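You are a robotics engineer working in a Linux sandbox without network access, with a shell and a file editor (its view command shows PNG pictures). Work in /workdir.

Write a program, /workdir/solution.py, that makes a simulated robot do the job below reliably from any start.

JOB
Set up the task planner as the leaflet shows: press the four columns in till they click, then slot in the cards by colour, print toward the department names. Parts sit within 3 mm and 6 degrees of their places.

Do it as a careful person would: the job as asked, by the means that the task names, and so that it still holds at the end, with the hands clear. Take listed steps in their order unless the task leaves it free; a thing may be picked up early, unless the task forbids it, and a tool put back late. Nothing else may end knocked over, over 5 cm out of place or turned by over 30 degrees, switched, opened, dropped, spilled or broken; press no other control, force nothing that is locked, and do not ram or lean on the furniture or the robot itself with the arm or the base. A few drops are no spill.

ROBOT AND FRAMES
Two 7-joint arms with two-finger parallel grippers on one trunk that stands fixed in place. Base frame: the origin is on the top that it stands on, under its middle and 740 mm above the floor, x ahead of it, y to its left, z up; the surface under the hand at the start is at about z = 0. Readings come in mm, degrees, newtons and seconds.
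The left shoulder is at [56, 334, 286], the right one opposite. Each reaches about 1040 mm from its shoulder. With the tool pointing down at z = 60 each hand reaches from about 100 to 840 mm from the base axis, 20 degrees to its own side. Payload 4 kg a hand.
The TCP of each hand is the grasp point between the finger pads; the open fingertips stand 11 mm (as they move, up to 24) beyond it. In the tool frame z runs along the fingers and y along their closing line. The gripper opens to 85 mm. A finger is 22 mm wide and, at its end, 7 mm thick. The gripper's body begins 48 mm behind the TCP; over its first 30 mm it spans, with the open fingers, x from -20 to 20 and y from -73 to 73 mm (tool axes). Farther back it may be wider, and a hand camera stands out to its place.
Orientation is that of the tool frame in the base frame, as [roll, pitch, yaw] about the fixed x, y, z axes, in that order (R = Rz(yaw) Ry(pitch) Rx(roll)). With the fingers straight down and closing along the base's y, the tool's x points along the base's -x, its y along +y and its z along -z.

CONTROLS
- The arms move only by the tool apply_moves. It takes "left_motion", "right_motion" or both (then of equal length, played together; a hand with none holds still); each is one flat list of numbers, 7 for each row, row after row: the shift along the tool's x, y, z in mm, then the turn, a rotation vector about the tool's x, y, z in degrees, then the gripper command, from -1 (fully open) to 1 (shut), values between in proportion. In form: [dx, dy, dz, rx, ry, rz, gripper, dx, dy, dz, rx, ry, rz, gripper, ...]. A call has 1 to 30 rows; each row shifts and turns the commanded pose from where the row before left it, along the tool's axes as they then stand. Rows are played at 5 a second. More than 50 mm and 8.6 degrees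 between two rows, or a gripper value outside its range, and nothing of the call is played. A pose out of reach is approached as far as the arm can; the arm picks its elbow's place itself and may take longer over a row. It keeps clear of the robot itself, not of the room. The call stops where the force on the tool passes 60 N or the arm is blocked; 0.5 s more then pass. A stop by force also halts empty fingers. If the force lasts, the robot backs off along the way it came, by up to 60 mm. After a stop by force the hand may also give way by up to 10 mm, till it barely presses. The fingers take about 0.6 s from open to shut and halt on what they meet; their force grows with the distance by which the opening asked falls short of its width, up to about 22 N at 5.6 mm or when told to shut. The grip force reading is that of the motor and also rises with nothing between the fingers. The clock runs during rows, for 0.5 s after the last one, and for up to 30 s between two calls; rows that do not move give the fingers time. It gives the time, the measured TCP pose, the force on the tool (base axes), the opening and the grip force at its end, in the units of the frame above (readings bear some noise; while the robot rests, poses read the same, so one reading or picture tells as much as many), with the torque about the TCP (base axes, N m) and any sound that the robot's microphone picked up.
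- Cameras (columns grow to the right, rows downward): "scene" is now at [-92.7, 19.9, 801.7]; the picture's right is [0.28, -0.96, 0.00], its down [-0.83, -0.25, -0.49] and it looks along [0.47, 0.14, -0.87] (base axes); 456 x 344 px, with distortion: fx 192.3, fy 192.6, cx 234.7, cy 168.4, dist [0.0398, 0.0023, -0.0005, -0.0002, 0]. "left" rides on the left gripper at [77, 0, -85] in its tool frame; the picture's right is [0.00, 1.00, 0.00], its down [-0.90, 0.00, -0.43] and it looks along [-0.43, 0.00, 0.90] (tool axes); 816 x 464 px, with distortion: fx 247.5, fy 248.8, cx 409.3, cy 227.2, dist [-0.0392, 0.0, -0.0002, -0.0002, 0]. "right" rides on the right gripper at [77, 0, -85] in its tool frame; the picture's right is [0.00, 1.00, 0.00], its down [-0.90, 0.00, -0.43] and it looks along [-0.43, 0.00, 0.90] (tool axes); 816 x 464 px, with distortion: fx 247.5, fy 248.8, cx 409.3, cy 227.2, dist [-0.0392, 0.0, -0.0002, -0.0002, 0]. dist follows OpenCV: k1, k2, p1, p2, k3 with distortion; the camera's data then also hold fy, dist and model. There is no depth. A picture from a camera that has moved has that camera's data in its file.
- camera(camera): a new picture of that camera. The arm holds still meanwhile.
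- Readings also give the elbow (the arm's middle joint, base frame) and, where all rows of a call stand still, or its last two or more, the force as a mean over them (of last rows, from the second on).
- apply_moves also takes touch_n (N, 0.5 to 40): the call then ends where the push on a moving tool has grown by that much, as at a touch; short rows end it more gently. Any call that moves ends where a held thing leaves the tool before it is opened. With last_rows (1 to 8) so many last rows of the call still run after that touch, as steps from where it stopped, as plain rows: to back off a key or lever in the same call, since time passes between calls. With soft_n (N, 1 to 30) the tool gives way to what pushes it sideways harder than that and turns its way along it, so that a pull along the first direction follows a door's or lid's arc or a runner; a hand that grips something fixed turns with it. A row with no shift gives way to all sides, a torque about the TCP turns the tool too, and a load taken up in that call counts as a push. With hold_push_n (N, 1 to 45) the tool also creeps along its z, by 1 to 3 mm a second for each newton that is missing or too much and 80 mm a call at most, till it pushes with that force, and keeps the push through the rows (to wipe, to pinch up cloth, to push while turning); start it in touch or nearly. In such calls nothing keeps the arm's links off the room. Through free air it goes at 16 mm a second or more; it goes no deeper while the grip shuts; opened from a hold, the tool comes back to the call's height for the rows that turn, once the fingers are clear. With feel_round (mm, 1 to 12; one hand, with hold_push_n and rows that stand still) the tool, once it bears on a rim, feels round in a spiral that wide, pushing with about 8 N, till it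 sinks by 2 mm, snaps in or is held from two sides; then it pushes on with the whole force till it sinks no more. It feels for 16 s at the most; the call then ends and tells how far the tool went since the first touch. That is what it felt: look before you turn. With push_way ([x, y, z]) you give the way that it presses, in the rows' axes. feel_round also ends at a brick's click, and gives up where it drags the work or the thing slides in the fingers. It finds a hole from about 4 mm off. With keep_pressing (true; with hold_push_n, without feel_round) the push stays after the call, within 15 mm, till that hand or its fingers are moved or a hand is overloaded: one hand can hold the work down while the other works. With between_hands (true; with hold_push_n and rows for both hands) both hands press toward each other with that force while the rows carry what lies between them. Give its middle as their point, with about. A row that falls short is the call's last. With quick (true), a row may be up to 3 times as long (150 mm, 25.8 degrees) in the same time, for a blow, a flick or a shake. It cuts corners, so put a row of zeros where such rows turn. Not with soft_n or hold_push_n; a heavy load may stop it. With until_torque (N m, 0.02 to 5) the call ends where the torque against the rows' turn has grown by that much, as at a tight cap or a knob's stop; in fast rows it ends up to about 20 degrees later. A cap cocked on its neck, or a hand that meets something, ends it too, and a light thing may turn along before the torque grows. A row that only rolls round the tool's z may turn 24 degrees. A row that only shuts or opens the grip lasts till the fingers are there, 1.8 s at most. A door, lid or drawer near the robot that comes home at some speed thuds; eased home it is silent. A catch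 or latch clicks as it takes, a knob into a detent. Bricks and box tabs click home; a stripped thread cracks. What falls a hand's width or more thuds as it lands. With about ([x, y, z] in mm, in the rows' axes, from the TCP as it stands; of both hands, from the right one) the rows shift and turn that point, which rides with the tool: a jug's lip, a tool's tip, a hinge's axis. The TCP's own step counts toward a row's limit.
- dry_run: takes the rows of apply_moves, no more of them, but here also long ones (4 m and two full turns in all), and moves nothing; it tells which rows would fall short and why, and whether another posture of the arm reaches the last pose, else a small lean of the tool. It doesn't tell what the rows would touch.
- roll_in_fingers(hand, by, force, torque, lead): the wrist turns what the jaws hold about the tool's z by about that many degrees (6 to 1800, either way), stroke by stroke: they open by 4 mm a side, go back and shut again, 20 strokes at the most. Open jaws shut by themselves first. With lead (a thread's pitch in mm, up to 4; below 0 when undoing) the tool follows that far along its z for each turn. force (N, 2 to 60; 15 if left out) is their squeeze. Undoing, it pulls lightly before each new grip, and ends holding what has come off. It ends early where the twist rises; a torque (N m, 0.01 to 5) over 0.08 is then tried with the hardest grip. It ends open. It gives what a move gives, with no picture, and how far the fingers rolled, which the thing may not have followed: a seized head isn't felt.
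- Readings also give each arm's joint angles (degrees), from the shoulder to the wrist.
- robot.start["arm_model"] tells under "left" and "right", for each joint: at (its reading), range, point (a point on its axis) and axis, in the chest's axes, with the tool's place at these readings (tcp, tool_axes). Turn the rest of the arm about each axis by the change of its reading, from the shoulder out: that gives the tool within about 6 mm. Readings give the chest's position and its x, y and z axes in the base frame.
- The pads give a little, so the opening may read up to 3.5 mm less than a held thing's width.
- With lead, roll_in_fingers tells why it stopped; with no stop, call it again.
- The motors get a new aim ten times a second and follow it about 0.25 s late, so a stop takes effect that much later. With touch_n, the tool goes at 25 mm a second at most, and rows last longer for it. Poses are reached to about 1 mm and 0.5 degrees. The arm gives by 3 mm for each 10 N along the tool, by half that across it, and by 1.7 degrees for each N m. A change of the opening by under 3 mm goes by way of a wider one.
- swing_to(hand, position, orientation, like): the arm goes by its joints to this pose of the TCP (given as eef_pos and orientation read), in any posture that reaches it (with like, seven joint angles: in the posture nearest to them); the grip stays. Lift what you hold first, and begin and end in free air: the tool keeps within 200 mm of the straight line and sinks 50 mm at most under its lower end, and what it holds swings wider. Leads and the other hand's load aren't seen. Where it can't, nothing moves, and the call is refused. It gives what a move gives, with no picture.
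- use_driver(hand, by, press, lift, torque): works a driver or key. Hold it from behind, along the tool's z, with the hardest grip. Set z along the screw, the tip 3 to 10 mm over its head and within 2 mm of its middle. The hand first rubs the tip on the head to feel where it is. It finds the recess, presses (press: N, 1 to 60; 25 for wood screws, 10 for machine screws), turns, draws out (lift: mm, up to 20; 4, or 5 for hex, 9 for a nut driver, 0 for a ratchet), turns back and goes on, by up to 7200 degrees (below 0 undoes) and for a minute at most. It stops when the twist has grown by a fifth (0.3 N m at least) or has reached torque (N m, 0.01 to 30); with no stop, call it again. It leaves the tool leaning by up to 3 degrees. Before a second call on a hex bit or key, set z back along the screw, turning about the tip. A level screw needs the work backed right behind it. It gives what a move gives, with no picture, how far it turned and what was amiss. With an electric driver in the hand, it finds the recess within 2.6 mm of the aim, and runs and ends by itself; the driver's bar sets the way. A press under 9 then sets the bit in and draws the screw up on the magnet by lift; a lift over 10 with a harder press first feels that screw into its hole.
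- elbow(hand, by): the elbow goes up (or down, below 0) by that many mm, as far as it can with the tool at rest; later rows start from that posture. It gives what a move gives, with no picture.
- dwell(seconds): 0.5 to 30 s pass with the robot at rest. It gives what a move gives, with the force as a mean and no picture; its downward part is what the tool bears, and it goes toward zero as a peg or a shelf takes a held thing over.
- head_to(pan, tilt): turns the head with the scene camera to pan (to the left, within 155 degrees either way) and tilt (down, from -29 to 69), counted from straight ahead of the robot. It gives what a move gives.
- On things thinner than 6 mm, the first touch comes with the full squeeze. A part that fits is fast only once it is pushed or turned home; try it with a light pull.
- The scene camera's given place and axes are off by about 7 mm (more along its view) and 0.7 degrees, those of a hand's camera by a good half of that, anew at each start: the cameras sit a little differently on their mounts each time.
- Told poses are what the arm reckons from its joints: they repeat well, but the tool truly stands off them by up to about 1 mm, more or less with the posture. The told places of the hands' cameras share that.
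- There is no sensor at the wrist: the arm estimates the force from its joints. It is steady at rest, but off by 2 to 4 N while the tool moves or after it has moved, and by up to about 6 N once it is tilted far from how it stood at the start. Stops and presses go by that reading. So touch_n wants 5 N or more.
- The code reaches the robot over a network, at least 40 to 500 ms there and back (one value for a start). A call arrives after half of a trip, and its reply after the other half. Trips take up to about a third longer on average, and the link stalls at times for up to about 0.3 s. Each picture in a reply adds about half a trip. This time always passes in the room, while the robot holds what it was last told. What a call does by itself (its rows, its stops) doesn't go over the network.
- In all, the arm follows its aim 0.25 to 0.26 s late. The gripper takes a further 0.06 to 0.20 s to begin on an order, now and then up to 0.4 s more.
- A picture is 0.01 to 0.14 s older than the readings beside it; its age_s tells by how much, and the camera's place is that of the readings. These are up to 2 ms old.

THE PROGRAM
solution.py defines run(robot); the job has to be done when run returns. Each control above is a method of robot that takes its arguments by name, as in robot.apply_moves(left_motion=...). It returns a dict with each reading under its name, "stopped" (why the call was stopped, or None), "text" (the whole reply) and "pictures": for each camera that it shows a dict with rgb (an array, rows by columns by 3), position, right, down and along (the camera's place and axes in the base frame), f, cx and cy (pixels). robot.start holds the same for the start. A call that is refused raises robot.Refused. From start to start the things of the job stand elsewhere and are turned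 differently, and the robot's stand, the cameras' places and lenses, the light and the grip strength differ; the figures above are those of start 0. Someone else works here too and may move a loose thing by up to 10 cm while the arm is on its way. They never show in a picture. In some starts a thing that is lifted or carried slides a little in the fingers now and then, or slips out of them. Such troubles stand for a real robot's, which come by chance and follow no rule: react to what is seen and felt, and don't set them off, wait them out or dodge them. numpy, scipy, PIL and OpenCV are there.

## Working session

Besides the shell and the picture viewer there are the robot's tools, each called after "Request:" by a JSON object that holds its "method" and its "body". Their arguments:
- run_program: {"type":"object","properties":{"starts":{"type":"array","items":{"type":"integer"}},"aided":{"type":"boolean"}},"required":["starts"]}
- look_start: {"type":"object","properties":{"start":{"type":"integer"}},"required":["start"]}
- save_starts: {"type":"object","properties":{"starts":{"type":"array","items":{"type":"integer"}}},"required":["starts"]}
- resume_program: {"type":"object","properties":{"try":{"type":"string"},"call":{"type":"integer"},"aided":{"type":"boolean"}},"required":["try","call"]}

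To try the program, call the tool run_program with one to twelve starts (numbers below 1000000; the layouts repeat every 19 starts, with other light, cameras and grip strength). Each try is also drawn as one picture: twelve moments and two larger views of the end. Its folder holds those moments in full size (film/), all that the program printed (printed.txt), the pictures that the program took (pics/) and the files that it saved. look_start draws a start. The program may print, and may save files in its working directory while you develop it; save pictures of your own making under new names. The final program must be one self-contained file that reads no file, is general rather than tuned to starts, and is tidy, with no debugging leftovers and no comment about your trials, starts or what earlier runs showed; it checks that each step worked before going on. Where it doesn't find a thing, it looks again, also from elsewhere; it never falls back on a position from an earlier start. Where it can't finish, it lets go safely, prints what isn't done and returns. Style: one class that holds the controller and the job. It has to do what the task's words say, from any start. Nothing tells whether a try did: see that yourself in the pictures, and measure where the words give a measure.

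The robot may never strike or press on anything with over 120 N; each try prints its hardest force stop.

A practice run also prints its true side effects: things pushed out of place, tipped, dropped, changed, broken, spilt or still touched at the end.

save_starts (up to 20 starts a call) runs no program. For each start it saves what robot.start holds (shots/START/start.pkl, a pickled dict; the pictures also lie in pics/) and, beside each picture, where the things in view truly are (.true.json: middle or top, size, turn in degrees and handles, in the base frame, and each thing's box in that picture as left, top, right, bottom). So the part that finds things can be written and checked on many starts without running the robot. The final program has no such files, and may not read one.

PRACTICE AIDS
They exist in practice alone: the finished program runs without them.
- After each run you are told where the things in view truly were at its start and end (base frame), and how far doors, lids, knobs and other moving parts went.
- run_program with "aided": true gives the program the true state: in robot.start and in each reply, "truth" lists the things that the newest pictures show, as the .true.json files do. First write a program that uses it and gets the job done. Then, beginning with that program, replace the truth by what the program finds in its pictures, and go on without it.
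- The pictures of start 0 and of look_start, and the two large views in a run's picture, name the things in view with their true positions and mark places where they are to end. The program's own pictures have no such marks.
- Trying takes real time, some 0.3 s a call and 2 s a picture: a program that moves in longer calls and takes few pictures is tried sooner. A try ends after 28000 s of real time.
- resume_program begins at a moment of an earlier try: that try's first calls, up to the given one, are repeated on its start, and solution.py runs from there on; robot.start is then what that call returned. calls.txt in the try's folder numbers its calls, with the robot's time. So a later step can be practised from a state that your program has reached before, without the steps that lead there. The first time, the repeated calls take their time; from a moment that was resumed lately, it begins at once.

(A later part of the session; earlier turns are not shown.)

```bash
cd /workdir && ls && cat dev/fit.py
```

```text
data
dev
mont.py
pics
runs
shots
solution.py
start0
t1.py
t10.py
t11.py
t12.py
t13.py
t14.py
t15.py
t16.py
t2.py
t3.py
t4.py
t5.py
t6.py
t7.py
t8.py
t9.py
up.py
v
import numpy as np, cv2, pickle
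from types import SimpleNamespace as NS
from scipy.spatial.transform import Rotation as Rot
from scipy.optimize import least_squares
np.set_printoptions(suppress=True,precision=2,linewidth=200)
def pose(p=(0,0,0),R=None):
    T=np.eye(4); T[:3,3]=p
    if R is not None: T[:3,:3]=R
    return T
def twist(v): return pose(v[:3],Rot.from_rotvec(np.radians(v[3:])).as_matrix())
def flat(x,y,z,yaw): return twist([x,y,z,0,0,yaw])
def inv(T): return pose(-T[:3,:3].T@T[:3,3],T[:3,:3].T)
def app(T,P): return np.asarray(P,float)@T[:3,:3].T+T[:3,3]
def yaw_of(T): return np.degrees(np.arctan2(T[1,0],T[0,0]))
MOUNT=pose([77,0,-84.4],Rot.from_euler('xyz',[-25.5,0,90],degrees=True).as_matrix())
def mkview(l,src='cam'):
    p=l['pic']; C=np.array([p['right'],p['down'],p['along']]).T; u,_,vt=np.linalg.svd(C)
    tool=pose(l['pos'],Rot.from_euler('xyz',l['ori'],degrees=True).as_matrix())
    cam=pose(p['position'],u@vt)
    g=cv2.GaussianBlur(p['rgb'].astype(np.float32).mean(2),(0,0),0.6)
    return NS(rgb=p['rgb'],grey=g,tool=cam@inv(MOUNT) if src=='cam' else tool,f=np.array([p['f'],p['fy']]),c=np.array([p['cx'],p['cy']]),k=np.array(p['dist']),opening=l['opening'],tag=l.get('tag'))
def project(v,q):
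    z=np.maximum(q[...,2],1e-3); x=np.clip(q[...,0]/z,-2.5,2.5); y=np.clip(q[...,1]/z,-1.5,1.5); r=x*x+y*y; k=v.k
    g=1+k[0]*r+k[1]*r*r+k[4]*r**3
    return np.stack([x*g+2*k[2]*x*y+k[3]*(r+2*x*x),y*g+k[2]*(r+2*y*y)+2*k[3]*x*y],-1)*v.f+v.c
def hidden(eye,P,boxes):
    if not len(boxes): return np.zeros(len(P),bool)
    b=np.asarray(boxes,float).reshape(-1,1,3,2); d=P-eye; d=np.where(np.abs(d)<1e-9,1e-9,d)
    t0=(b[...,0]-eye)/d; t1=(b[...,1]-eye)/d
    a=np.minimum(t0,t1).max(2); e=np.maximum(t0,t1).min(2)
    return ((a<e)&(e>0)&(a<1)).any(0)
def gripper_boxes(w):
    h=w/2; tip=24-13*(w/85)**2.5; B=[[-40,40,-48,48,-150,-72],[-22,22,-45,45,-80,-45]]
    for s in (-1,1):
        for x,y0,y1,z0,z1 in ((12.5,h-2,h+14,-40,tip+2),(21,h-3-0.1*h,h+36,-45,tip-33),(21,0,max(68,h+40),-80,-42)):
            B.append([-x,x,*sorted((s*y0,s*y1)),z0,z1])
    return B
def sample(im,uv):
    return cv2.remap(im,uv[...,0].astype(np.float32),uv[...,1].astype(np.float32),cv2.INTER_CUBIC,borderMode=cv2.BORDER_REPLICATE)
def edges(L,step=5):
    """L: (a,b,bright side or 0,facing normal or 0,kind,n)"""
    P=[];D=[];B=[];N=[];K=[]
    for a,b,br,nr,kind,n in L:
        a=np.array(a,float);b=np.array(b,float); t=(np.arange(n)+1)/(n+1)
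        P.append(a+t[:,None]*(b-a)); D+=[(b-a)/np.linalg.norm(b-a)]*n; B+=[np.zeros(3)+br]*n; N+=[np.zeros(3)+nr]*n; K+=[kind]*n
    return NS(P=np.vstack(P),D=np.array(D),B=np.array(B),N=np.array(N),K=np.array(K))
def measure(v,cam,T,m,rng,others=(),kinds=None,minc=1.5):
    """cam: camera pose in world"""
    eye=app(inv(T),cam[:3,3]); C=inv(cam)@T; q=app(C,m.P); uv=project(v,q); H,W=v.grey.shape
    e=eye-m.P; e/=np.linalg.norm(e,axis=1)[:,None]
    ok=(q[:,2]>20)&(uv>rng+3).all(1)&(uv<np.array([W,H])-rng-4).all(1)
    ok&=((m.N*e).sum(1)>0.12)|~m.N.any(1)
    if kinds is not None: ok&=np.isin(m.K,kinds)
    ok&=~hidden(eye,m.P+np.isin(m.K,['slot','end'])[:,None]*6*e,np.array(m.boxes)+np.array([.05,-.05]*3))
    if hasattr(m,'S'):
        ok&=~(m.S&hidden(eye,eye+(m.P+0.5*m.B+0.05*Z-eye)*3,m.boxes))
    W_=app(T,m.P)
    for To,bx in [(v.tool,gripper_boxes(v.opening))]+list(others):
        ok&=~hidden(app(inv(To),cam[:3,3]),app(inv(To),W_),bx)
    i=np.flatnonzero(ok)
    if not len(i): return i,np.zeros((0,2)),np.zeros((0,2)),np.zeros(0),0
    uv=uv[i]; t=project(v,app(C,m.P[i]+m.D[i]))-uv; t/=np.linalg.norm(t,axis=1)[:,None]+1e-9; n=t[:,::-1]*[-1,1]
    sg=np.sign(((project(v,app(C,m.P[i]+m.B[i]))-uv)*n).sum(1))*m.B[i].any(1)
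    s=np.arange(-rng-1,rng+1.01,0.5)
    prof=sum(sample(v.grey,uv[:,None]+s[None,:,None]*n[:,None]+a*t[:,None]) for a in (-1.5,-.5,.5,1.5))/4
    g=prof[:,2:]-prof[:,:-2]; g=np.where(sg[:,None]==0,np.abs(g),g*sg[:,None]); s=s[1:-1]
    pk=(g[:,1:-1]>=g[:,2:])&(g[:,1:-1]>g[:,:-2])
    sc=np.where(pk,g[:,1:-1]*(1-0.5*(s[1:-1]/rng)**2),0); j=sc.argmax(1)+1; r=np.arange(len(i))
    a,b,c=g[r,j-1],g[r,j],g[r,j+1]; off=s[j]+0.5*np.clip(0.5*(a-c)/np.minimum(a-2*b+c,-1e-6),-1,1)
    good=sc.max(1)>minc
    return i[good],(uv+off[:,None]*n)[good],n[good],np.minimum(b[good]/8,1),len(i)
X,Y,Z=np.eye(3)
BASE=dict(pitch=72,wp=29.4,lp=59.5,hd=16,hr=16,yr=64.1,Lp=148,yp0=-92.7,yp1=65.8,hp=9,Ll=144.2,yl0=-90,yl1=-65.6,hl=9.8,Ld=144.4,fl=8.3,hb=2)
def base_model(s):
    s=NS(**s); L=[]
    L+=[((-s.Ll,s.yl0,s.hl),(s.Ll,s.yl0,s.hl),Y,0,'l0',50),((-s.Ll,s.yl1,s.hl),(s.Ll,s.yl1,s.hl),-Y,0,'l1',50)]
    L+=[((-s.Ld,-s.yr,s.hr),(s.Ld,-s.yr,s.hr),-Y,Y,'rf',40),((-s.Ld,s.yr,s.hr),(s.Ld,s.yr,s.hr),Y,-Y,'Srb',50)]
    L+=[((-s.Lp,s.yp0,s.hp),(s.Lp,s.yp0,s.hp),-Y,Y,'Spf',40),((-s.Lp,s.yp1,s.hp),(s.Lp,s.yp1,s.hp),Y,-Y,'Spb',40),((-s.Lp,s.yp0,s.hb),(s.Lp,s.yp0,s.hb),-Y,-Y,'bf',30),((-s.Lp,s.yp1,s.hb),(s.Lp,s.yp1,s.hb),Y,Y,'bb',30)]
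    for a in (-1,1):
        L+=[((a*s.Ll,s.yl0,s.hl),(a*s.Ll,s.yl1,s.hl),-a*X,0,'ls',8),((a*s.Ld,-s.lp,s.hd),(a*s.Ld,s.lp,s.hd),a*X,-a*X,'Srs',25),((a*s.Lp,s.yp0,s.hb),(a*s.Lp,s.yp1,s.hb),a*X,a*X,'bs',20),((a*s.Lp,s.yp0,s.hp),(a*s.Lp,s.yp1,s.hp),a*X,-a*X,'Sps',30)]
    for i in range(4):
        c=(i-1.5)*s.pitch
        for a in (-1,1):
            L+=[((c+a*s.wp,-s.lp,s.hd),(c+a*s.wp,s.lp,s.hd),a*X,-a*X,'px',20),((c-s.wp,a*s.lp,s.hr),(c+s.wp,a*s.lp,s.hr),a*Y,-a*Y,'py',10)]
            L+=[((c+a*s.wp,-s.lp,s.fl),(c+a*s.wp,s.lp,s.fl),-a*X,-a*X,'fx',10),((c-s.wp,a*s.lp,s.fl),(c+s.wp,a*s.lp,s.fl),-a*Y,-a*Y,'fy',5)]
    m=edges(L); m.boxes=[[-s.Ld,s.Ld,-s.yr,-s.lp,0,s.hr],[-s.Ld,s.Ld,s.lp,s.yr,0,s.hr],[-s.Ld,-137.4,-s.lp,s.lp,0,s.hd],[137.4,s.Ld,-s.lp,s.lp,0,s.hd],[-s.Lp,s.Lp,s.yp0,s.yp1,0,min(s.hp,s.fl,s.hl)-.1]]
    m.S=np.char.startswith(m.K,'S')
    return m
COL=dict(w=28,st=29,h0=41,dh=14,sl=20.8,sw=1.6,sy=0,e0=58,e1=58,sz=2.5,tw=2.6,tl=22)
def col_model(s):
    s=NS(**s); L=[]; B=[]
    for k in range(4):
        y0=(k-2)*s.st if k else -s.e0; y1=(k-1)*s.st if k<3 else s.e1; z=s.h0+k*s.dh; c=(k-1.5)*s.st+s.sy
        B.append([-s.w,s.w,y0,y1,0,z])
        L+=[((-s.w,y0,z),(s.w,y0,z),Y,-Y,'nose',12)]
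        if k==3: L+=[((-s.w,y1,z),(s.w,y1,z),-Y,Y,'back',12)]
        for a in (-1,1):
            L+=[((a*s.w,y0,z),(a*s.w,y1,z),-a*X,a*X,'side',6),((a*s.w,y0,z),(a*s.w,y1,z),0,-a*X,'Sside',6)]
            n=100*(.38*Z-.92*a*Y); L+=[((-s.sl,c+a*s.sw,z-s.sz),(s.sl,c+a*s.sw,z-s.sz),a*Y,n,'slot',12),((-s.sl,c+a*s.tw,z),(s.sl,c+a*s.tw,z),a*Y,-n,'lip',12)]
            n=100*(.38*Z-.92*a*X); L+=[((a*s.sl,c-.3,z-s.sz),(a*s.sl,c+.3,z-s.sz),a*X,n,'end',2),((a*s.tl,c-.3,z),(a*s.tl,c+.3,z),a*X,-n,'elip',2)]
    for a in (-1,1):
        L+=[((a*s.w,-s.e0,0),(a*s.w,s.e1,0),a*X,a*X,'foot',12)]
    m=edges(L); m.boxes=B
    return m
def slot_segments(v):
    g=v.grey; close=cv2.morphologyEx(g,cv2.MORPH_CLOSE,cv2.getStructuringElement(cv2.MORPH_ELLIPSE,(11,11)))
    d=(close-g)/(close+10); out=[]
    for th in (0.2,0.35):
        n,lab,st,_=cv2.connectedComponentsWithStats((d>th).astype(np.uint8))
        for i in range(1,n):
            x,y,w,h,a=st[i]
            if a<15 or max(w,h)>130 or max(w,h)<11: continue
            yy,xx=np.nonzero(lab[y:y+h,x:x+w]==i); P=np.c_[xx+x,yy+y]; wt=d[P[:,1],P[:,0]]; c=wt@P/wt.sum()
            ev,V=np.linalg.eigh(((P-c).T*wt)@(P-c)/wt.sum())
            if ev[1]>20*ev[0]: t=(P-c)@V[:,1]; out.append([c+V[:,1]*t.min(),c+V[:,1]*t.max()])
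    return np.array(out).reshape(-1,2,2)
def slot_score(v,cam,T,s):
    """contrast of the four slots, nan where not seen"""
    k=np.arange(4); P=np.zeros((4,5,3)); P[...,0]=np.linspace(-16,16,5); P[...,1]=((k-1.5)*s['st'])[:,None]; P[...,2]=(s['h0']+k*s['dh'])[:,None]
    Q=P[:,:,None]+np.array([-6,-2.4,-1.2,0,1.2,2.4,6])[:,None]*Y
    q=app(inv(cam)@T,Q); uv=project(v,q); H,W=v.grey.shape
    g=sample(v.grey,uv.reshape(20,7,2)).reshape(4,5,7).mean(1); top=np.minimum(g[:,0],g[:,6]); sc=(top-g[:,1:6].min(1))/(top+10)
    rgb=sample(v.rgb,uv[:,:,[0,6]].reshape(4,10,2)).astype(float).mean(1); sc=np.where(np.ptp(rgb,axis=1)>.27*rgb.max(1),0,sc)
    C=Q[:,[0,4]][:,:,[0,6]].reshape(-1,3); eye=app(inv(T),cam[:3,3])
    hid=hidden(eye,C+.2*Z,COLM.boxes)|hidden(app(inv(v.tool),cam[:3,3]),app(inv(v.tool)@T,C),gripper_boxes(v.opening))
    e=eye-P[:,2]; ok=~hid.reshape(4,4).any(1)&((uv>2)&(uv<[W-3,H-3])).all((1,2,3))&(q[...,2]>20).all((1,2))&(e[:,2]>.55*np.linalg.norm(e,axis=1))
    return np.where(ok,sc,np.nan)
COLM=col_model(COL)
def find_columns(views,cams):
    H=[]
    for v,cam in zip(views,cams):
        S=slot_segments(v)
        if not len(S): continue
        d=rays(v,cam,S.reshape(-1,2)).reshape(-1,2,3); S=d[(d[...,2]<-.3).all(1)]
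        for k in range(4):
            z=COL['h0']+k*COL['dh']+3; P=cam[:3,3]+S*((z-cam[2,3])/S[...,2:]); 
            for a,b in P:
                if abs(np.linalg.norm(b-a)-2*COL['sl'])>8: continue
                for yaw in np.degrees(np.arctan2(*(b-a)[1::-1]))+np.array([0,180]):
                    T=flat(*((a+b)/2)[:2],3,yaw)@pose([0,-(k-1.5)*COL['st'],0]); sc=slot_score(v,cam,T,COL)
                    if (sc>.15).sum()>=3 and not (sc<.05).any(): H.append(T)
    out=[]
    for T in H:
        sc=np.array([slot_score(v,c,T,COL) for v,c in zip(views,cams)]); out.append((np.nansum(np.minimum(sc,.3)-.12),T))
    out.sort(key=lambda o:-o[0]); keep=[]
    for sc,T in out:
        if all(np.linalg.norm(T[:2,3]-U[:2,3])>55 for _,U in keep): keep.append((sc,T))
    return keep
def draw(v,cam,T,m,sc=2,obs=None,im=None):
    if im is None: im=cv2.resize((255*(v.rgb[...,::-1]/255.)**0.6).astype(np.uint8),None,fx=sc,fy=sc,interpolation=cv2.INTER_CUBIC)
    P=m.P if obs is None else m.P[obs[0]]
    for u in project(v,app(inv(cam)@T,P)): cv2.circle(im,tuple(np.round((u+.5)*sc-.5).astype(int).tolist()),1,(0,255,0),-1)
    return im
import json
def fileview(f,opening=85):
    d=json.load(open(f+'.json')); d['rgb']=cv2.imread(f+'.png')[...,::-1].copy()
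    return mkview(dict(pic=d,pos=[0,0,0],ori=[0,0,0],opening=opening))
def rays(v,cam,uv):
    K=np.array([[v.f[0],0,v.c[0]],[0,v.f[1],v.c[1]],[0,0,1]])
    n=cv2.undistortPointsIter(np.array(uv,float).reshape(-1,1,2),K,v.k,None,None,(3,50,1e-9)).reshape(-1,2)
    return np.c_[n,np.ones(len(n))]@cam[:3,:3].T
```

```bash
cd /workdir && cat dev/mot.py dev/kin.py dev/mo2.py dev/k0.py
```

```text
import numpy as np, cv2, pickle, time
from scipy.spatial.transform import Rotation as Rot
def Rdown(yaw,tilt=0):
    """tool pointing down; yaw = heading of camera view (0: looks along +x); tilt leans fingers toward heading"""
    return Rot.from_euler('z',yaw,degrees=True).as_matrix()@Rot.from_euler('y',-tilt,degrees=True).as_matrix()@np.diag([-1.,1,-1])
class M:
    def __init__(s,robot):
        s.r=robot; s.last=robot.start; s.g={'left':-1,'right':-1}; s.n=0
    def pose(s,h):
        return np.array(s.last[h+'_eef_pos'],float),Rot.from_euler('xyz',s.last[h+'_orientation'],degrees=True).as_matrix()
    def rows(s,h,p,R,g,step=45,ang=8,p0=None,R0=None):
        if p0 is None: p0,R0=s.pose(h)
        p=np.array(p,float); rv=Rot.from_matrix(R0.T@R).as_rotvec()
        n=int(max(1,np.ceil(np.linalg.norm(p-p0)/step),np.ceil(np.degrees(np.linalg.norm(rv))/ang)))
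        out=[]
        for i in range(n):
            Ri=R0@Rot.from_rotvec(rv*i/n).as_matrix()
            out.append(list(Ri.T@(p-p0)/n)+list(np.degrees(rv)/n)+[g])
        return out
    def play(s,h,rows,**k):
        for i in range(0,len(rows),30):
            s.last=s.r.apply_moves(**{h+'_motion':[float(x) for r in rows[i:i+30] for x in r]},**k)
            if s.last['stopped']: print('STOP',s.last['stopped']); break
        return s.last
    def go(s,h,p,R,g=None,step=45,**k):
        if g is not None: s.g[h]=g
        s.play(h,s.rows(h,p,R,s.g[h],step),**k)
        q,Q=s.pose(h)
        print(h,'to',np.round(p,1),'err',np.round(q-p,1),np.degrees(Rot.from_matrix(Q@R.T).as_rotvec()).round(2),'F',s.last[h+'_contact_force'],'open',s.last[h+'_opening'],'J',s.last[h+'_joint angles'],'t',s.last['t'],list(s.last.get('pictures',{})))
    def shot(s,c):
        r=s.r.camera(camera=c); return r['pictures'][c]
class Arm:
    def __init__(s,start,h):
        m=start['arm_model'][h]; s.at=np.array(m['at']); s.lim=np.array(m['range'])
        C=np.array(start['chest axes']).T; o=np.array(start['chest position'])
        s.pt=np.array(m['point'])@C.T+o; s.ax=np.array(m['axis'])@C.T; s.ax/=np.linalg.norm(s.ax,axis=1)[:,None]
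        s.tcp=np.array(start[h+'_eef_pos'],float); s.R=Rot.from_euler('xyz',start[h+'_orientation'],degrees=True).as_matrix()
    def fk(s,q):
        Rs=Rot.from_rotvec(s.ax*np.radians(np.asarray(q)-s.at)[:,None]).as_matrix()
        R=np.eye(3); t=np.zeros(3); P=[];A=[]
        for i in range(7):
            P.append(R@s.pt[i]+t); A.append(R@s.ax[i])
            t=t+R@(s.pt[i]-Rs[i]@s.pt[i]); R=R@Rs[i]
        return R@s.tcp+t,R@s.R,np.array(P),np.array(A)
    def ik(s,p,R,q0,ref=None,w=None,it=60):
        q=np.array(q0,float); ref=q.copy() if ref is None else np.array(ref,float); w=np.ones(7) if w is None else np.array(w,float)
        for k in range(it):
            t,Q,P,A=s.fk(q)
            e=np.r_[(p-t)/300,Rot.from_matrix(R@Q.T).as_rotvec()]
            J=np.vstack([np.cross(A,t-P).T/300,A.T])
            Ji=J.T@np.linalg.inv(J@J.T+1e-5*np.eye(6))
            d=Ji@e+(np.eye(7)-Ji@J)@(0.5*w*np.radians(ref-q))
            d*=min(1,0.4/np.abs(d).max()); q+=np.degrees(d)
            if np.abs(d).max()<1e-4: break
        return q,np.linalg.norm(e)*300
    def posture(s,p,R,j3=-15):
        p=np.array(p,float); b=s.pt[0]; az=np.degrees(np.arctan2(p[1]-b[1],p[0]-b[0])); best=None
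        for t in np.arange(-60,61,15):
            q,e=s.ik(p,R,[-az+t*.6,35,t,110,-t*.8,40,0],[0,0,t,0,0,0,0],[0,0,2,0,0,0,0],80)
            q[6]=(q[6]+180)%360-180
            c=abs(t-j3)+5*max(0,abs(q[6])-135)+e*100+50*max(0,q[3]-143)
            if best is None or c<best[0]: best=(c,q)
        return best[1]
def swing(m,arm,h,p,R,j3=-15):
    q=arm.posture(p,R,j3); t0=m.last['t']
    m.last=m.r.swing_to(hand=h,position=[float(x) for x in p],orientation=[float(x) for x in Rot.from_matrix(R).as_euler('xyz',degrees=True)],like=[float(x) for x in q])
    a,Q=m.pose(h)
    print('swing',np.round(p,1),'err',np.round(a-p,1),np.degrees(Rot.from_matrix(Q@R.T).as_rotvec()).round(2),'like',q.round(),'J',m.last[h+'_joint angles'],'dt',round(m.last['t']-t0,1),m.last['stopped'])
def aimed(p,yaw,tilt=0): return pose(p,Rdown(yaw,tilt))
class L:
    def __init__(s,robot,fix):
        s.r=robot; s.now=robot.start; s.off=np.zeros(3); s.aim=s.tool(); s.g=-1; s.fix=twist(np.array(fix)); s.arm=Arm(ST,'left'); s.offs=[]
    def told(s): return pose(s.now['left_eef_pos'],Rot.from_euler('xyz',s.now['left_orientation'],degrees=True).as_matrix())
    def tool(s): return pose(s.off)@s.told()
    def F(s): return np.array(s.now['left_contact_force'])
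    def move(s,T,step=40,turn=8,still=0,g=None,say='',**k):
        if g is not None: s.g=g
        A=s.aim; d=T[:3,3]-A[:3,3]; rv=Rot.from_matrix(A[:3,:3].T@T[:3,:3]).as_rotvec()
        n=int(max(1,np.ceil(np.linalg.norm(d)/step),np.ceil(np.degrees(np.linalg.norm(rv))/turn)))
        rows=[[*((A[:3,:3]@Rot.from_rotvec(rv*i/n).as_matrix()).T@d/n),*(np.degrees(rv)/n),s.g] for i in range(n)]+[[0]*6+[s.g]]*still
        for i in range(0,len(rows),30):
            s.now=s.r.apply_moves(left_motion=[float(x) for r in rows[i:i+30] for x in r],**k)
            if s.now['stopped']: break
        s.aim=s.tool() if s.now['stopped'] else T.copy(); s.report(say,T)
    def report(s,say,T):
        Q=s.tool(); x=s.now['text']; extra={k:v for k,v in s.now.items() if not k.startswith(('left','stopped in','right_','chest','head')) and k not in('t','text','pictures','truth') and v}; extra={k:str(v)[:18] for k,v in extra.items()}
        print(say,'t',s.now['t'],'at',Q[:3,3],'err',Q[:3,3]-T[:3,3],np.degrees(Rot.from_matrix(Q[:3,:3]@T[:3,:3].T).as_rotvec()),'F',s.F(),'Tq',s.now['left_torque'],'o',s.now['left_opening'],s.now['left_gripper_force'],extra)
    def swing(s,T,j3=-15):
        q=s.arm.posture(T[:3,3],T[:3,:3],j3)
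        s.now=s.r.swing_to(hand='left',position=[float(x) for x in T[:3,3]-s.off],orientation=[float(x) for x in Rot.from_matrix(T[:3,:3]).as_euler('xyz',degrees=True)],like=[float(x) for x in q])
        s.aim=T.copy(); s.report('swing',T)
    def look(s):
        p=s.r.camera(camera='left')['pictures']['left']
        v=mkview(dict(pic=p,pos=[0,0,0],ori=[0,0,0],opening=s.now['left_opening'])); v.cam=v.tool@MOUNT@s.fix
        s.offs.append(v.tool[:3,3]-s.told()[:3,3]); o=np.mean(s.offs,0); s.aim=pose(o-s.off)@s.aim; s.off=o
        return v
def fit(m,T0,views,sig,ranges=(4,3,2,1.5),others=(),kinds=None,frames=None):
    x=np.zeros(6); sig=np.array(sig,float)
    def res(x):
        T=T0@twist(x)
        return np.concatenate([((project(v,app(inv(v.cam)@T,m.P[o[0]]))-o[1])*o[2]).sum(1)*o[3] for v,o in zip(views,obs)])
    for r in ranges:
        obs=[measure(v,v.cam,T0@twist(x),m,r,others,kinds=kinds) for v in views]
        x=least_squares(lambda x:np.r_[res(x),.3*x/sig],x,loss='cauchy',f_scale=max(.3,r/6),max_nfev=10).x
    e=np.abs(res(x)); print('  fit',x,'n',len(e),'/',sum(o[4] for o in obs),'med',np.median(e).round(2))
    return T0@twist(x)
FIX=[0.6515912797567465, 4.338004700824894, -4.06244613458609, 0.12836890293157877, 0.08980311181136234, -0.017033421868674903]
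B0=np.array([[-0.9841194015473101, -0.1775077561633986, 0.0, 283.42141820219797], [0.17750775616339862, -0.9841194015473103, 0.0, 126.34628411178387], [0.0, 0.0, 1.0000000000000002, 0.0], [0.0, 0.0, 0.0, 1.0]])
ST={'arm_model': {'left': {'at': [-42.86, 22.33, -63.19, 94.74, 20.56, 75.66, 156.14], 'range': [[-175.0, 175.0], [-126.0, 126.0], [-175.0, 175.0], [2.0, 145.0], [-175.0, 175.0], [-117.0, 117.0], [-175.0, 175.0]], 'point': [[60.0, 330.0, -128.3], [56.3, 333.9, 0.0], [110.6, 393.0, 194.6], [167.3, 441.7, 391.4], [350.2, 354.6, 342.0], [444.1, 313.1, 315.8], [444.2, 313.0, 148.4]], 'axis': [[0.0, 0.0, -1.0], [-0.6802, 0.733, 0.0], [0.2786, 0.2585, 0.925], [0.2984, 0.8922, -0.3392], [0.8868, -0.3906, -0.2472], [0.4033, 0.9151, 0.0012], [0.0009, 0.0008, -1.0]], 'slides': [False, False, False, False, False, False, False], 'tcp': [444.3, 313.2, 6.3], 'tool_axes': [[-1.0, -0.0013, -0.0009], [-0.0013, 1.0, 0.0008], [0.0009, 0.0008, -1.0]]}, 'right': {'at': [14.98, 24.85, -26.64, 81.17, 11.15, 76.61, 137.93], 'range': [[-175.0, 175.0], [-126.0, 126.0], [-175.0, 175.0], [2.0, 145.0], [-175.0, 175.0], [-117.0, 117.0], [-175.0, 175.0]], 'point': [[60.0, -330.0, -128.3], [61.4, -335.2, 0.0], [148.4, -318.5, 190.9], [229.8, -290.8, 383.1], [376.4, -150.1, 335.9], [452.7, -80.9, 311.4], [452.5, -80.8, 143.9]], 'axis': [[0.0, 0.0, 1.0], [-0.2585, 0.966, 0.0], [-0.4059, -0.1086, -0.9074], [-0.6241, 0.7583, 0.1884], [-0.722, -0.6519, 0.2318], [-0.6701, 0.7423, 0.0002], [0.0003, 0.0, 1.0]], 'slides': [False, False, False, False, False, False, False], 'tcp': [452.5, -80.8, 1.9], 'tool_axes': [[-1.0, -0.0001, 0.0003], [-0.0001, 1.0, 0.0], [-0.0003, 0.0, -1.0]]}}, 'chest axes': [[1.0, 0.0004, 0.0], [-0.0004, 1.0, 0.0], [0.0, 0.0, 1.0]], 'chest position': [-0.0, -0.0, 285.8], 'left_eef_pos':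 [444.3, 313.3, 292.2], 'left_orientation': [-180.0, 0.1, -179.9]}
BSH={'pitch': 71.97, 'wp': 29.34, 'lp': 59.48, 'hd': 16.0, 'hr': 15.52, 'yr': 64.12, 'Lp': 147.38, 'yp0': -92.76, 'yp1': 65.66, 'hp': 9.89, 'Ll': 144.2, 'yl0': -90.03, 'yl1': -65.61, 'hl': 9.47, 'Ld': 144.27, 'fl': 7.94, 'hb': 3.36}
BM=base_model(BSH); CM=col_model(COL)
CARDS=[{'name': 'red planner card', 'centre': [296.0, -151.0, 36.0], 'size': [50.0, 2.0, 58.0], 'yaw': -96.0, 'tilt': 0, 'foot_top_z': [7.0, 65.0]}, {'name': 'yellow planner card', 'centre': [224.0, -215.0, 36.0], 'size': [50.0, 2.0, 58.0], 'yaw': -96.0, 'tilt': 0, 'foot_top_z': [7.0, 65.0]}, {'name': 'blue planner card', 'centre': [369.0, -88.0, 36.0], 'size': [50.0, 2.0, 58.0], 'yaw': -96.0, 'tilt': 0, 'foot_top_z': [7.0, 65.0]}, {'name': 'green planner card', 'centre': [257.0, -218.0, 36.0], 'size': [50.0, 2.0, 58.0], 'yaw': -96.0, 'tilt': 0, 'foot_top_z': [7.0, 65.0]}, {'name': 'red planner card', 'centre': [238.0, -75.0, 36.0], 'size': [50.0, 2.0, 58.0], 'yaw': -96.0, 'tilt': 0, 'foot_top_z': [7.0, 65.0]}, {'name': 'red planner card', 'centre': [329.0, -155.0, 36.0], 'size': [50.0, 2.0, 58.0], 'yaw': -96.0, 'tilt': 0, 'foot_top_z': [7.0, 65.0]}, {'name': 'green planner card', 'centre': [355.0, -228.0, 36.0], 'size': [50.0, 2.0, 58.0], 'yaw': -96.0, 'tilt': 0, 'foot_top_z': [7.0, 65.0]}, {'name': 'yellow planner card', 'centre': [270.0, -79.0, 36.0], 'size': [50.0, 2.0, 58.0], 'yaw': -96.0, 'tilt': 0, 'foot_top_z': [7.0, 65.0]}, {'name': 'yellow planner card', 'centre': [289.0, -221.0, 36.0], 'size': [50.0, 2.0, 58.0], 'yaw': -96.0, 'tilt': 0, 'foot_top_z': [7.0, 65.0]}, {'name': 'blue planner card', 'centre': [231.0, -145.0, 36.0], 'size': [50.0, 2.0, 58.0], 'yaw': -96.0, 'tilt': 0, 'foot_top_z': [7.0, 65.0]}, {'name': 'green planner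 card', 'centre': [362.0, -158.0, 36.0], 'size': [50.0, 2.0, 58.0], 'yaw': -96.0, 'tilt': 0, 'foot_top_z': [7.0, 65.0]}, {'name': 'green planner card', 'centre': [303.0, -82.0, 36.0], 'size': [50.0, 2.0, 58.0], 'yaw': -96.0, 'tilt': 0, 'foot_top_z': [7.0, 65.0]}, {'name': 'blue planner card', 'centre': [322.0, -224.0, 36.0], 'size': [50.0, 2.0, 58.0], 'yaw': -96.0, 'tilt': 0, 'foot_top_z': [7.0, 65.0]}, {'name': 'yellow planner card', 'centre': [264.0, -148.0, 36.0], 'size': [50.0, 2.0, 58.0], 'yaw': -96.0, 'tilt': 0, 'foot_top_z': [7.0, 65.0]}, {'name': 'red planner card', 'centre': [336.0, -85.0, 36.0], 'size': [50.0, 2.0, 58.0], 'yaw': -96.0, 'tilt': 0, 'foot_top_z': [7.0, 65.0]}]
```

```bash
cd /workdir && cat dev/e4.py dev/e5.py; cat t6.py; cat up.py
```

```text
def run(robot):
    m=M(robot); p,R=m.pose('right'); m.go('right',[p[0]-30,p[1],340],R); m.go('right',[300,-450,340],Rdown(-30))
    a=L(robot,FIX); a.now=m.last; a.look()
    a.move(pose([-60,0,0])@a.aim)
    by=yaw_of(B0)
    a.swing(aimed(app(B0,[-108,0,100]),by)); a.move(a.aim,g=1,still=3)
    for name,q,z in (('floor',[-108,0],6),('label',[-108,-78],6),('table',[-108,-125],0),('divider',[-72,0],13)):
        yaw=by if name!='divider' else by-90
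        a.move(aimed(app(B0,[*q,60]),yaw)); a.move(aimed(app(B0,[*q,z+32]),yaw),still=2,say=name)
        a.move(aimed(app(B0,[*q,z+16]),yaw),step=1,touch_n=6,say=name)
        for k in range(3): a.move(pose([0,0,-1.5])@a.aim,still=3,say=name)
        a.move(aimed(app(B0,[*q,60]),yaw))
    a.move(pose([0,0,140])@a.aim,g=-1)
    C=C0[2]; G=pose([0,12,62],Rdown(90))
    a.swing(C@pose([0,0,80])@G); v=a.look(); C=fit(CM,C,[v],[5,5,1,2,2,3])
    a.move(C@pose([0,0,40])@G,g=-.75); a.move(C@G,step=10,still=1,say='grasp'); a.move(a.aim,g=1,still=5,say='shut')
    v=a.look(); C=fit(CM,C,[v],[5,5,3,3,3,3]); print(inv(C)@v.tool)
    a.move(pose([0,0,130])@a.aim,step=20,still=2,say='lift'); v=a.look(); H=inv(v.tool)@fit(CM,v.tool@inv(G),[v],[3,3,3,3,3,3]); print(inv(H))
    P=B0@pose([-108,0,5]); a.swing(pose([0,0,110])@P@inv(H))
    a.move(pose([0,0,25])@P@inv(H),step=20,still=2); v=a.look()
    C=fit(CM,v.tool@H,[v],[3,3,3,3,3,3]); H=inv(v.tool)@C; print(inv(H)); B=fit(BM,B0,[v],[5,5,.5,.1,.1,2],others=[(C,CM.boxes)])
    P=B@pose([-108,0,5]); a.move(pose([0,0,14])@P@inv(H),step=5,still=2,say='above'); a.look()
    a.move(pose([0,0,-6])@P@inv(H),step=1,touch_n=6,say='down'); a.look()
    for k in range(10):
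        a.move(pose([0,0,-1.5])@a.aim,still=3,say='press')
        if a.F()[2]>45: break
    v=a.look(); C=fit(CM,v.tool@H,[v],[3,3,3,3,3,3]); B=fit(BM,B,[v],[5,5,.5,.1,.1,2],others=[(C,CM.boxes)]); print(inv(B)@C,inv(C)@v.tool)
    print(a.now['text'])
def run(robot):
    a=L(robot,FIX); a.g=1; v=a.look(); by=yaw_of(B0)
    a.move(pose([0,0,3])@a.aim,still=3,say='pull'); a.move(pose([0,0,-3])@a.aim,still=1)
    a.move(a.aim,g=1-62/42.5,still=3,say='open'); a.move(pose([0,0,120])@a.aim,step=20)
    B=B0; C=B@pose([-108,0,8])
    for k,(n,dy,dx) in zip((3,2,1,0),((4,0,0),(7,1.5,0),(2,0,3),(11,3,0))):
        c=CARDS[n]; K=flat(*c['centre'][:2],0,c['yaw']+180)
        a.g=.5; a.swing(K@aimed([0,0,170],0)); a.move(K@aimed([0,0,110],0),still=1); a.look()
        a.move(K@aimed([0,0,70],0),step=10,still=1,say='at card'); a.move(a.aim,g=1,still=3,say='shut'); a.look()
        a.move(pose([0,0,130])@a.aim,step=20)
        S=C@pose([0,(k-1.5)*29,41+14*k])
        a.swing(S@aimed([0,0,130],180)); a.move(S@aimed([0,0,63+15],180),step=20,still=2); v=a.look()
        B=fit(BM,B,[v],[5,5,.5,.1,.1,2],others=[(C,CM.boxes)]); C=fit(CM,B@pose([-108,0,8]),[v],[2,2,2,.1,.1,1]); S=C@pose([dx,(k-1.5)*29+dy,41+14*k])
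        a.move(S@aimed([0,0,63+4],180),step=4,still=2,say='above'); a.look()
        a.move(S@aimed([0,0,63-8],180),step=1,touch_n=5,say='enter'); a.look()
        if not a.now['stopped']:
            a.move(S@aimed([0,0,63-42],180),step=2,touch_n=6,say='down'); print('depth',S[2,3]+63-a.tool()[2,3]); a.look()
        else:
            a.move(a.aim,still=5,hold_push_n=8,feel_round=3,say='feel'); print(a.now['text'][-600:]); a.look()
            a.move(pose([0,0,-40])@a.aim,step=2,touch_n=6,say='down'); print('depth',S[2,3]+63-a.tool()[2,3]); a.look()
        a.move(a.aim,g=.75,still=3,say='open'); a.move(pose([0,0,50])@a.aim,step=20,still=1); a.look(); a.move(pose([0,0,80])@a.aim)
    a.swing(B@aimed([-60,-120,200],90,20)); a.look()
import sys; sys.path.insert(0,'dev')
from fit import *
src=sys.argv[1]
S=[]
for i in range(19):
    d=pickle.load(open(f'data/s{i}.pkl','rb')); b=[t for t in d['truth'] if 'base' in t['name']][0]
    S.append(NS(i=i,views=[mkview(l,src) for l in d['log'] if l['tag']=='cal' or (l['tag']=='survey' and -260<l['pos'][1]-b['centre'][1]<200)][::-1],T0=flat(*b['centre'][:2],0,b['yaw'])@pose([0,14,0]),x=np.zeros(9),true=b))
def cur(s,x): return [v.tool@MOUNT@twist(x[:6]) for v in s.views], s.T0@flat(x[6],x[7],0,x[8])
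def res(s,x,m):
    cams,T=cur(s,x)
    return np.concatenate([((project(v,app(inv(c)@T,m.P[o[0]]))-o[1])*o[2]).sum(1)*o[3] for v,c,o in zip(s.views,cams,s.obs)])
def step(s,m,rng,kinds=None):
    cams,T=cur(s,s.x); s.obs=[measure(v,c,T,m,rng,kinds=kinds) for v,c in zip(s.views,cams)]
    s.x=least_squares(lambda x:np.r_[res(s,x,m),x[:6]/[10,10,10,1,1,1]],s.x,loss='cauchy',f_scale=max(.3,rng/6),max_nfev=10).x
sh=dict(BASE); keys=[k for k in sh if k!='hd']; m=base_model(sh)
for s in S:
    for r in (10,8,5): step(s,m,r,['l0','ls','Srb','Srs','bs','bb','rf','Sps'])
for it,rng in enumerate((4,3,3,2,2,2,1.5,1.5,1.5,1.5)):
    for s in S: step(s,m,rng)
    # joint step with the per-start unknowns eliminated
    A=np.eye(len(keys))*1e-1; g=np.zeros(len(keys)); ms=[base_model({**sh,k:sh[k]+.01}) for k in keys]; allr=[]
    for s in S:
        r=res(s,s.x,m); w=1/np.sqrt(1+(r/.3)**2); allr.append(r)
        Js=np.array([(res(s,s.x,mm)-r)/.01 for mm in ms]).T*w[:,None]; Jx=np.array([(res(s,s.x+.001*e,m)-r)/.001 for e in np.eye(9)]).T*w[:,None]
        Q=np.linalg.qr(Jx)[0]; Js-=Q@(Q.T@Js); A+=Js.T@Js; g+=Js.T@(r*w)
    d=-np.linalg.solve(A,g); sh.update({k:round(sh[k]+x,2) for k,x in zip(keys,d)}); m=base_model(sh)
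    print(it,np.median(np.abs(np.concatenate(allr))).round(3),{k:float(v) for k,v in sh.items()})
for s in S:
    step(s,m,1.5); T=cur(s,s.x)[1]
    print(s.i,s.x,np.median(np.abs(res(s,s.x,m))).round(2),[len(o[0]) for o in s.obs])
K=np.concatenate([m.K[o[0]] for s in S for o in s.obs]); r=np.concatenate([res(s,s.x,m) for s in S])
print({str(k):(int((K==k).sum()),float(np.median(np.abs(r[K==k])).round(2))) for k in set(K)})
pickle.dump((sh,[s.x for s in S]),open(f'data/basefit_{src}.pkl','wb'))
s=S[0]; cams,T=cur(s,s.x)
cv2.imwrite('v/a.png',np.vstack([draw(v,c,T,m,3,o)[0:950,500:2000] for v,c,o in list(zip(s.views,cams,s.obs))[:2]]))
import cv2,sys,numpy as np
# up.py out scale rot file[:x0,y0,x1,y1] ...
out,sc,rot=sys.argv[1],float(sys.argv[2]),int(sys.argv[3]); ims=[]
cols=int(sys.argv[4])
for a in sys.argv[5:]:
    f,*b=a.split(':'); im=cv2.imread(f)
    if b: x0,y0,x1,y1=map(int,b[0].split(',')); im=im[y0:y1,x0:x1]
    if rot: im=im[::-1,::-1]
    ims.append(cv2.resize(im,None,fx=sc,fy=sc,interpolation=cv2.INTER_CUBIC))
H=max(i.shape[0] for i in ims);W=max(i.shape[1] for i in ims)
ims=[np.pad(i,((0,H-i.shape[0]),(0,W-i.shape[1]),(0,0))) for i in ims]
while len(ims)%cols: ims.append(ims[0]*0)
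cv2.imwrite(out,np.vstack([np.hstack(ims[i:i+cols]) for i in range(0,len(ims),cols)]))
```

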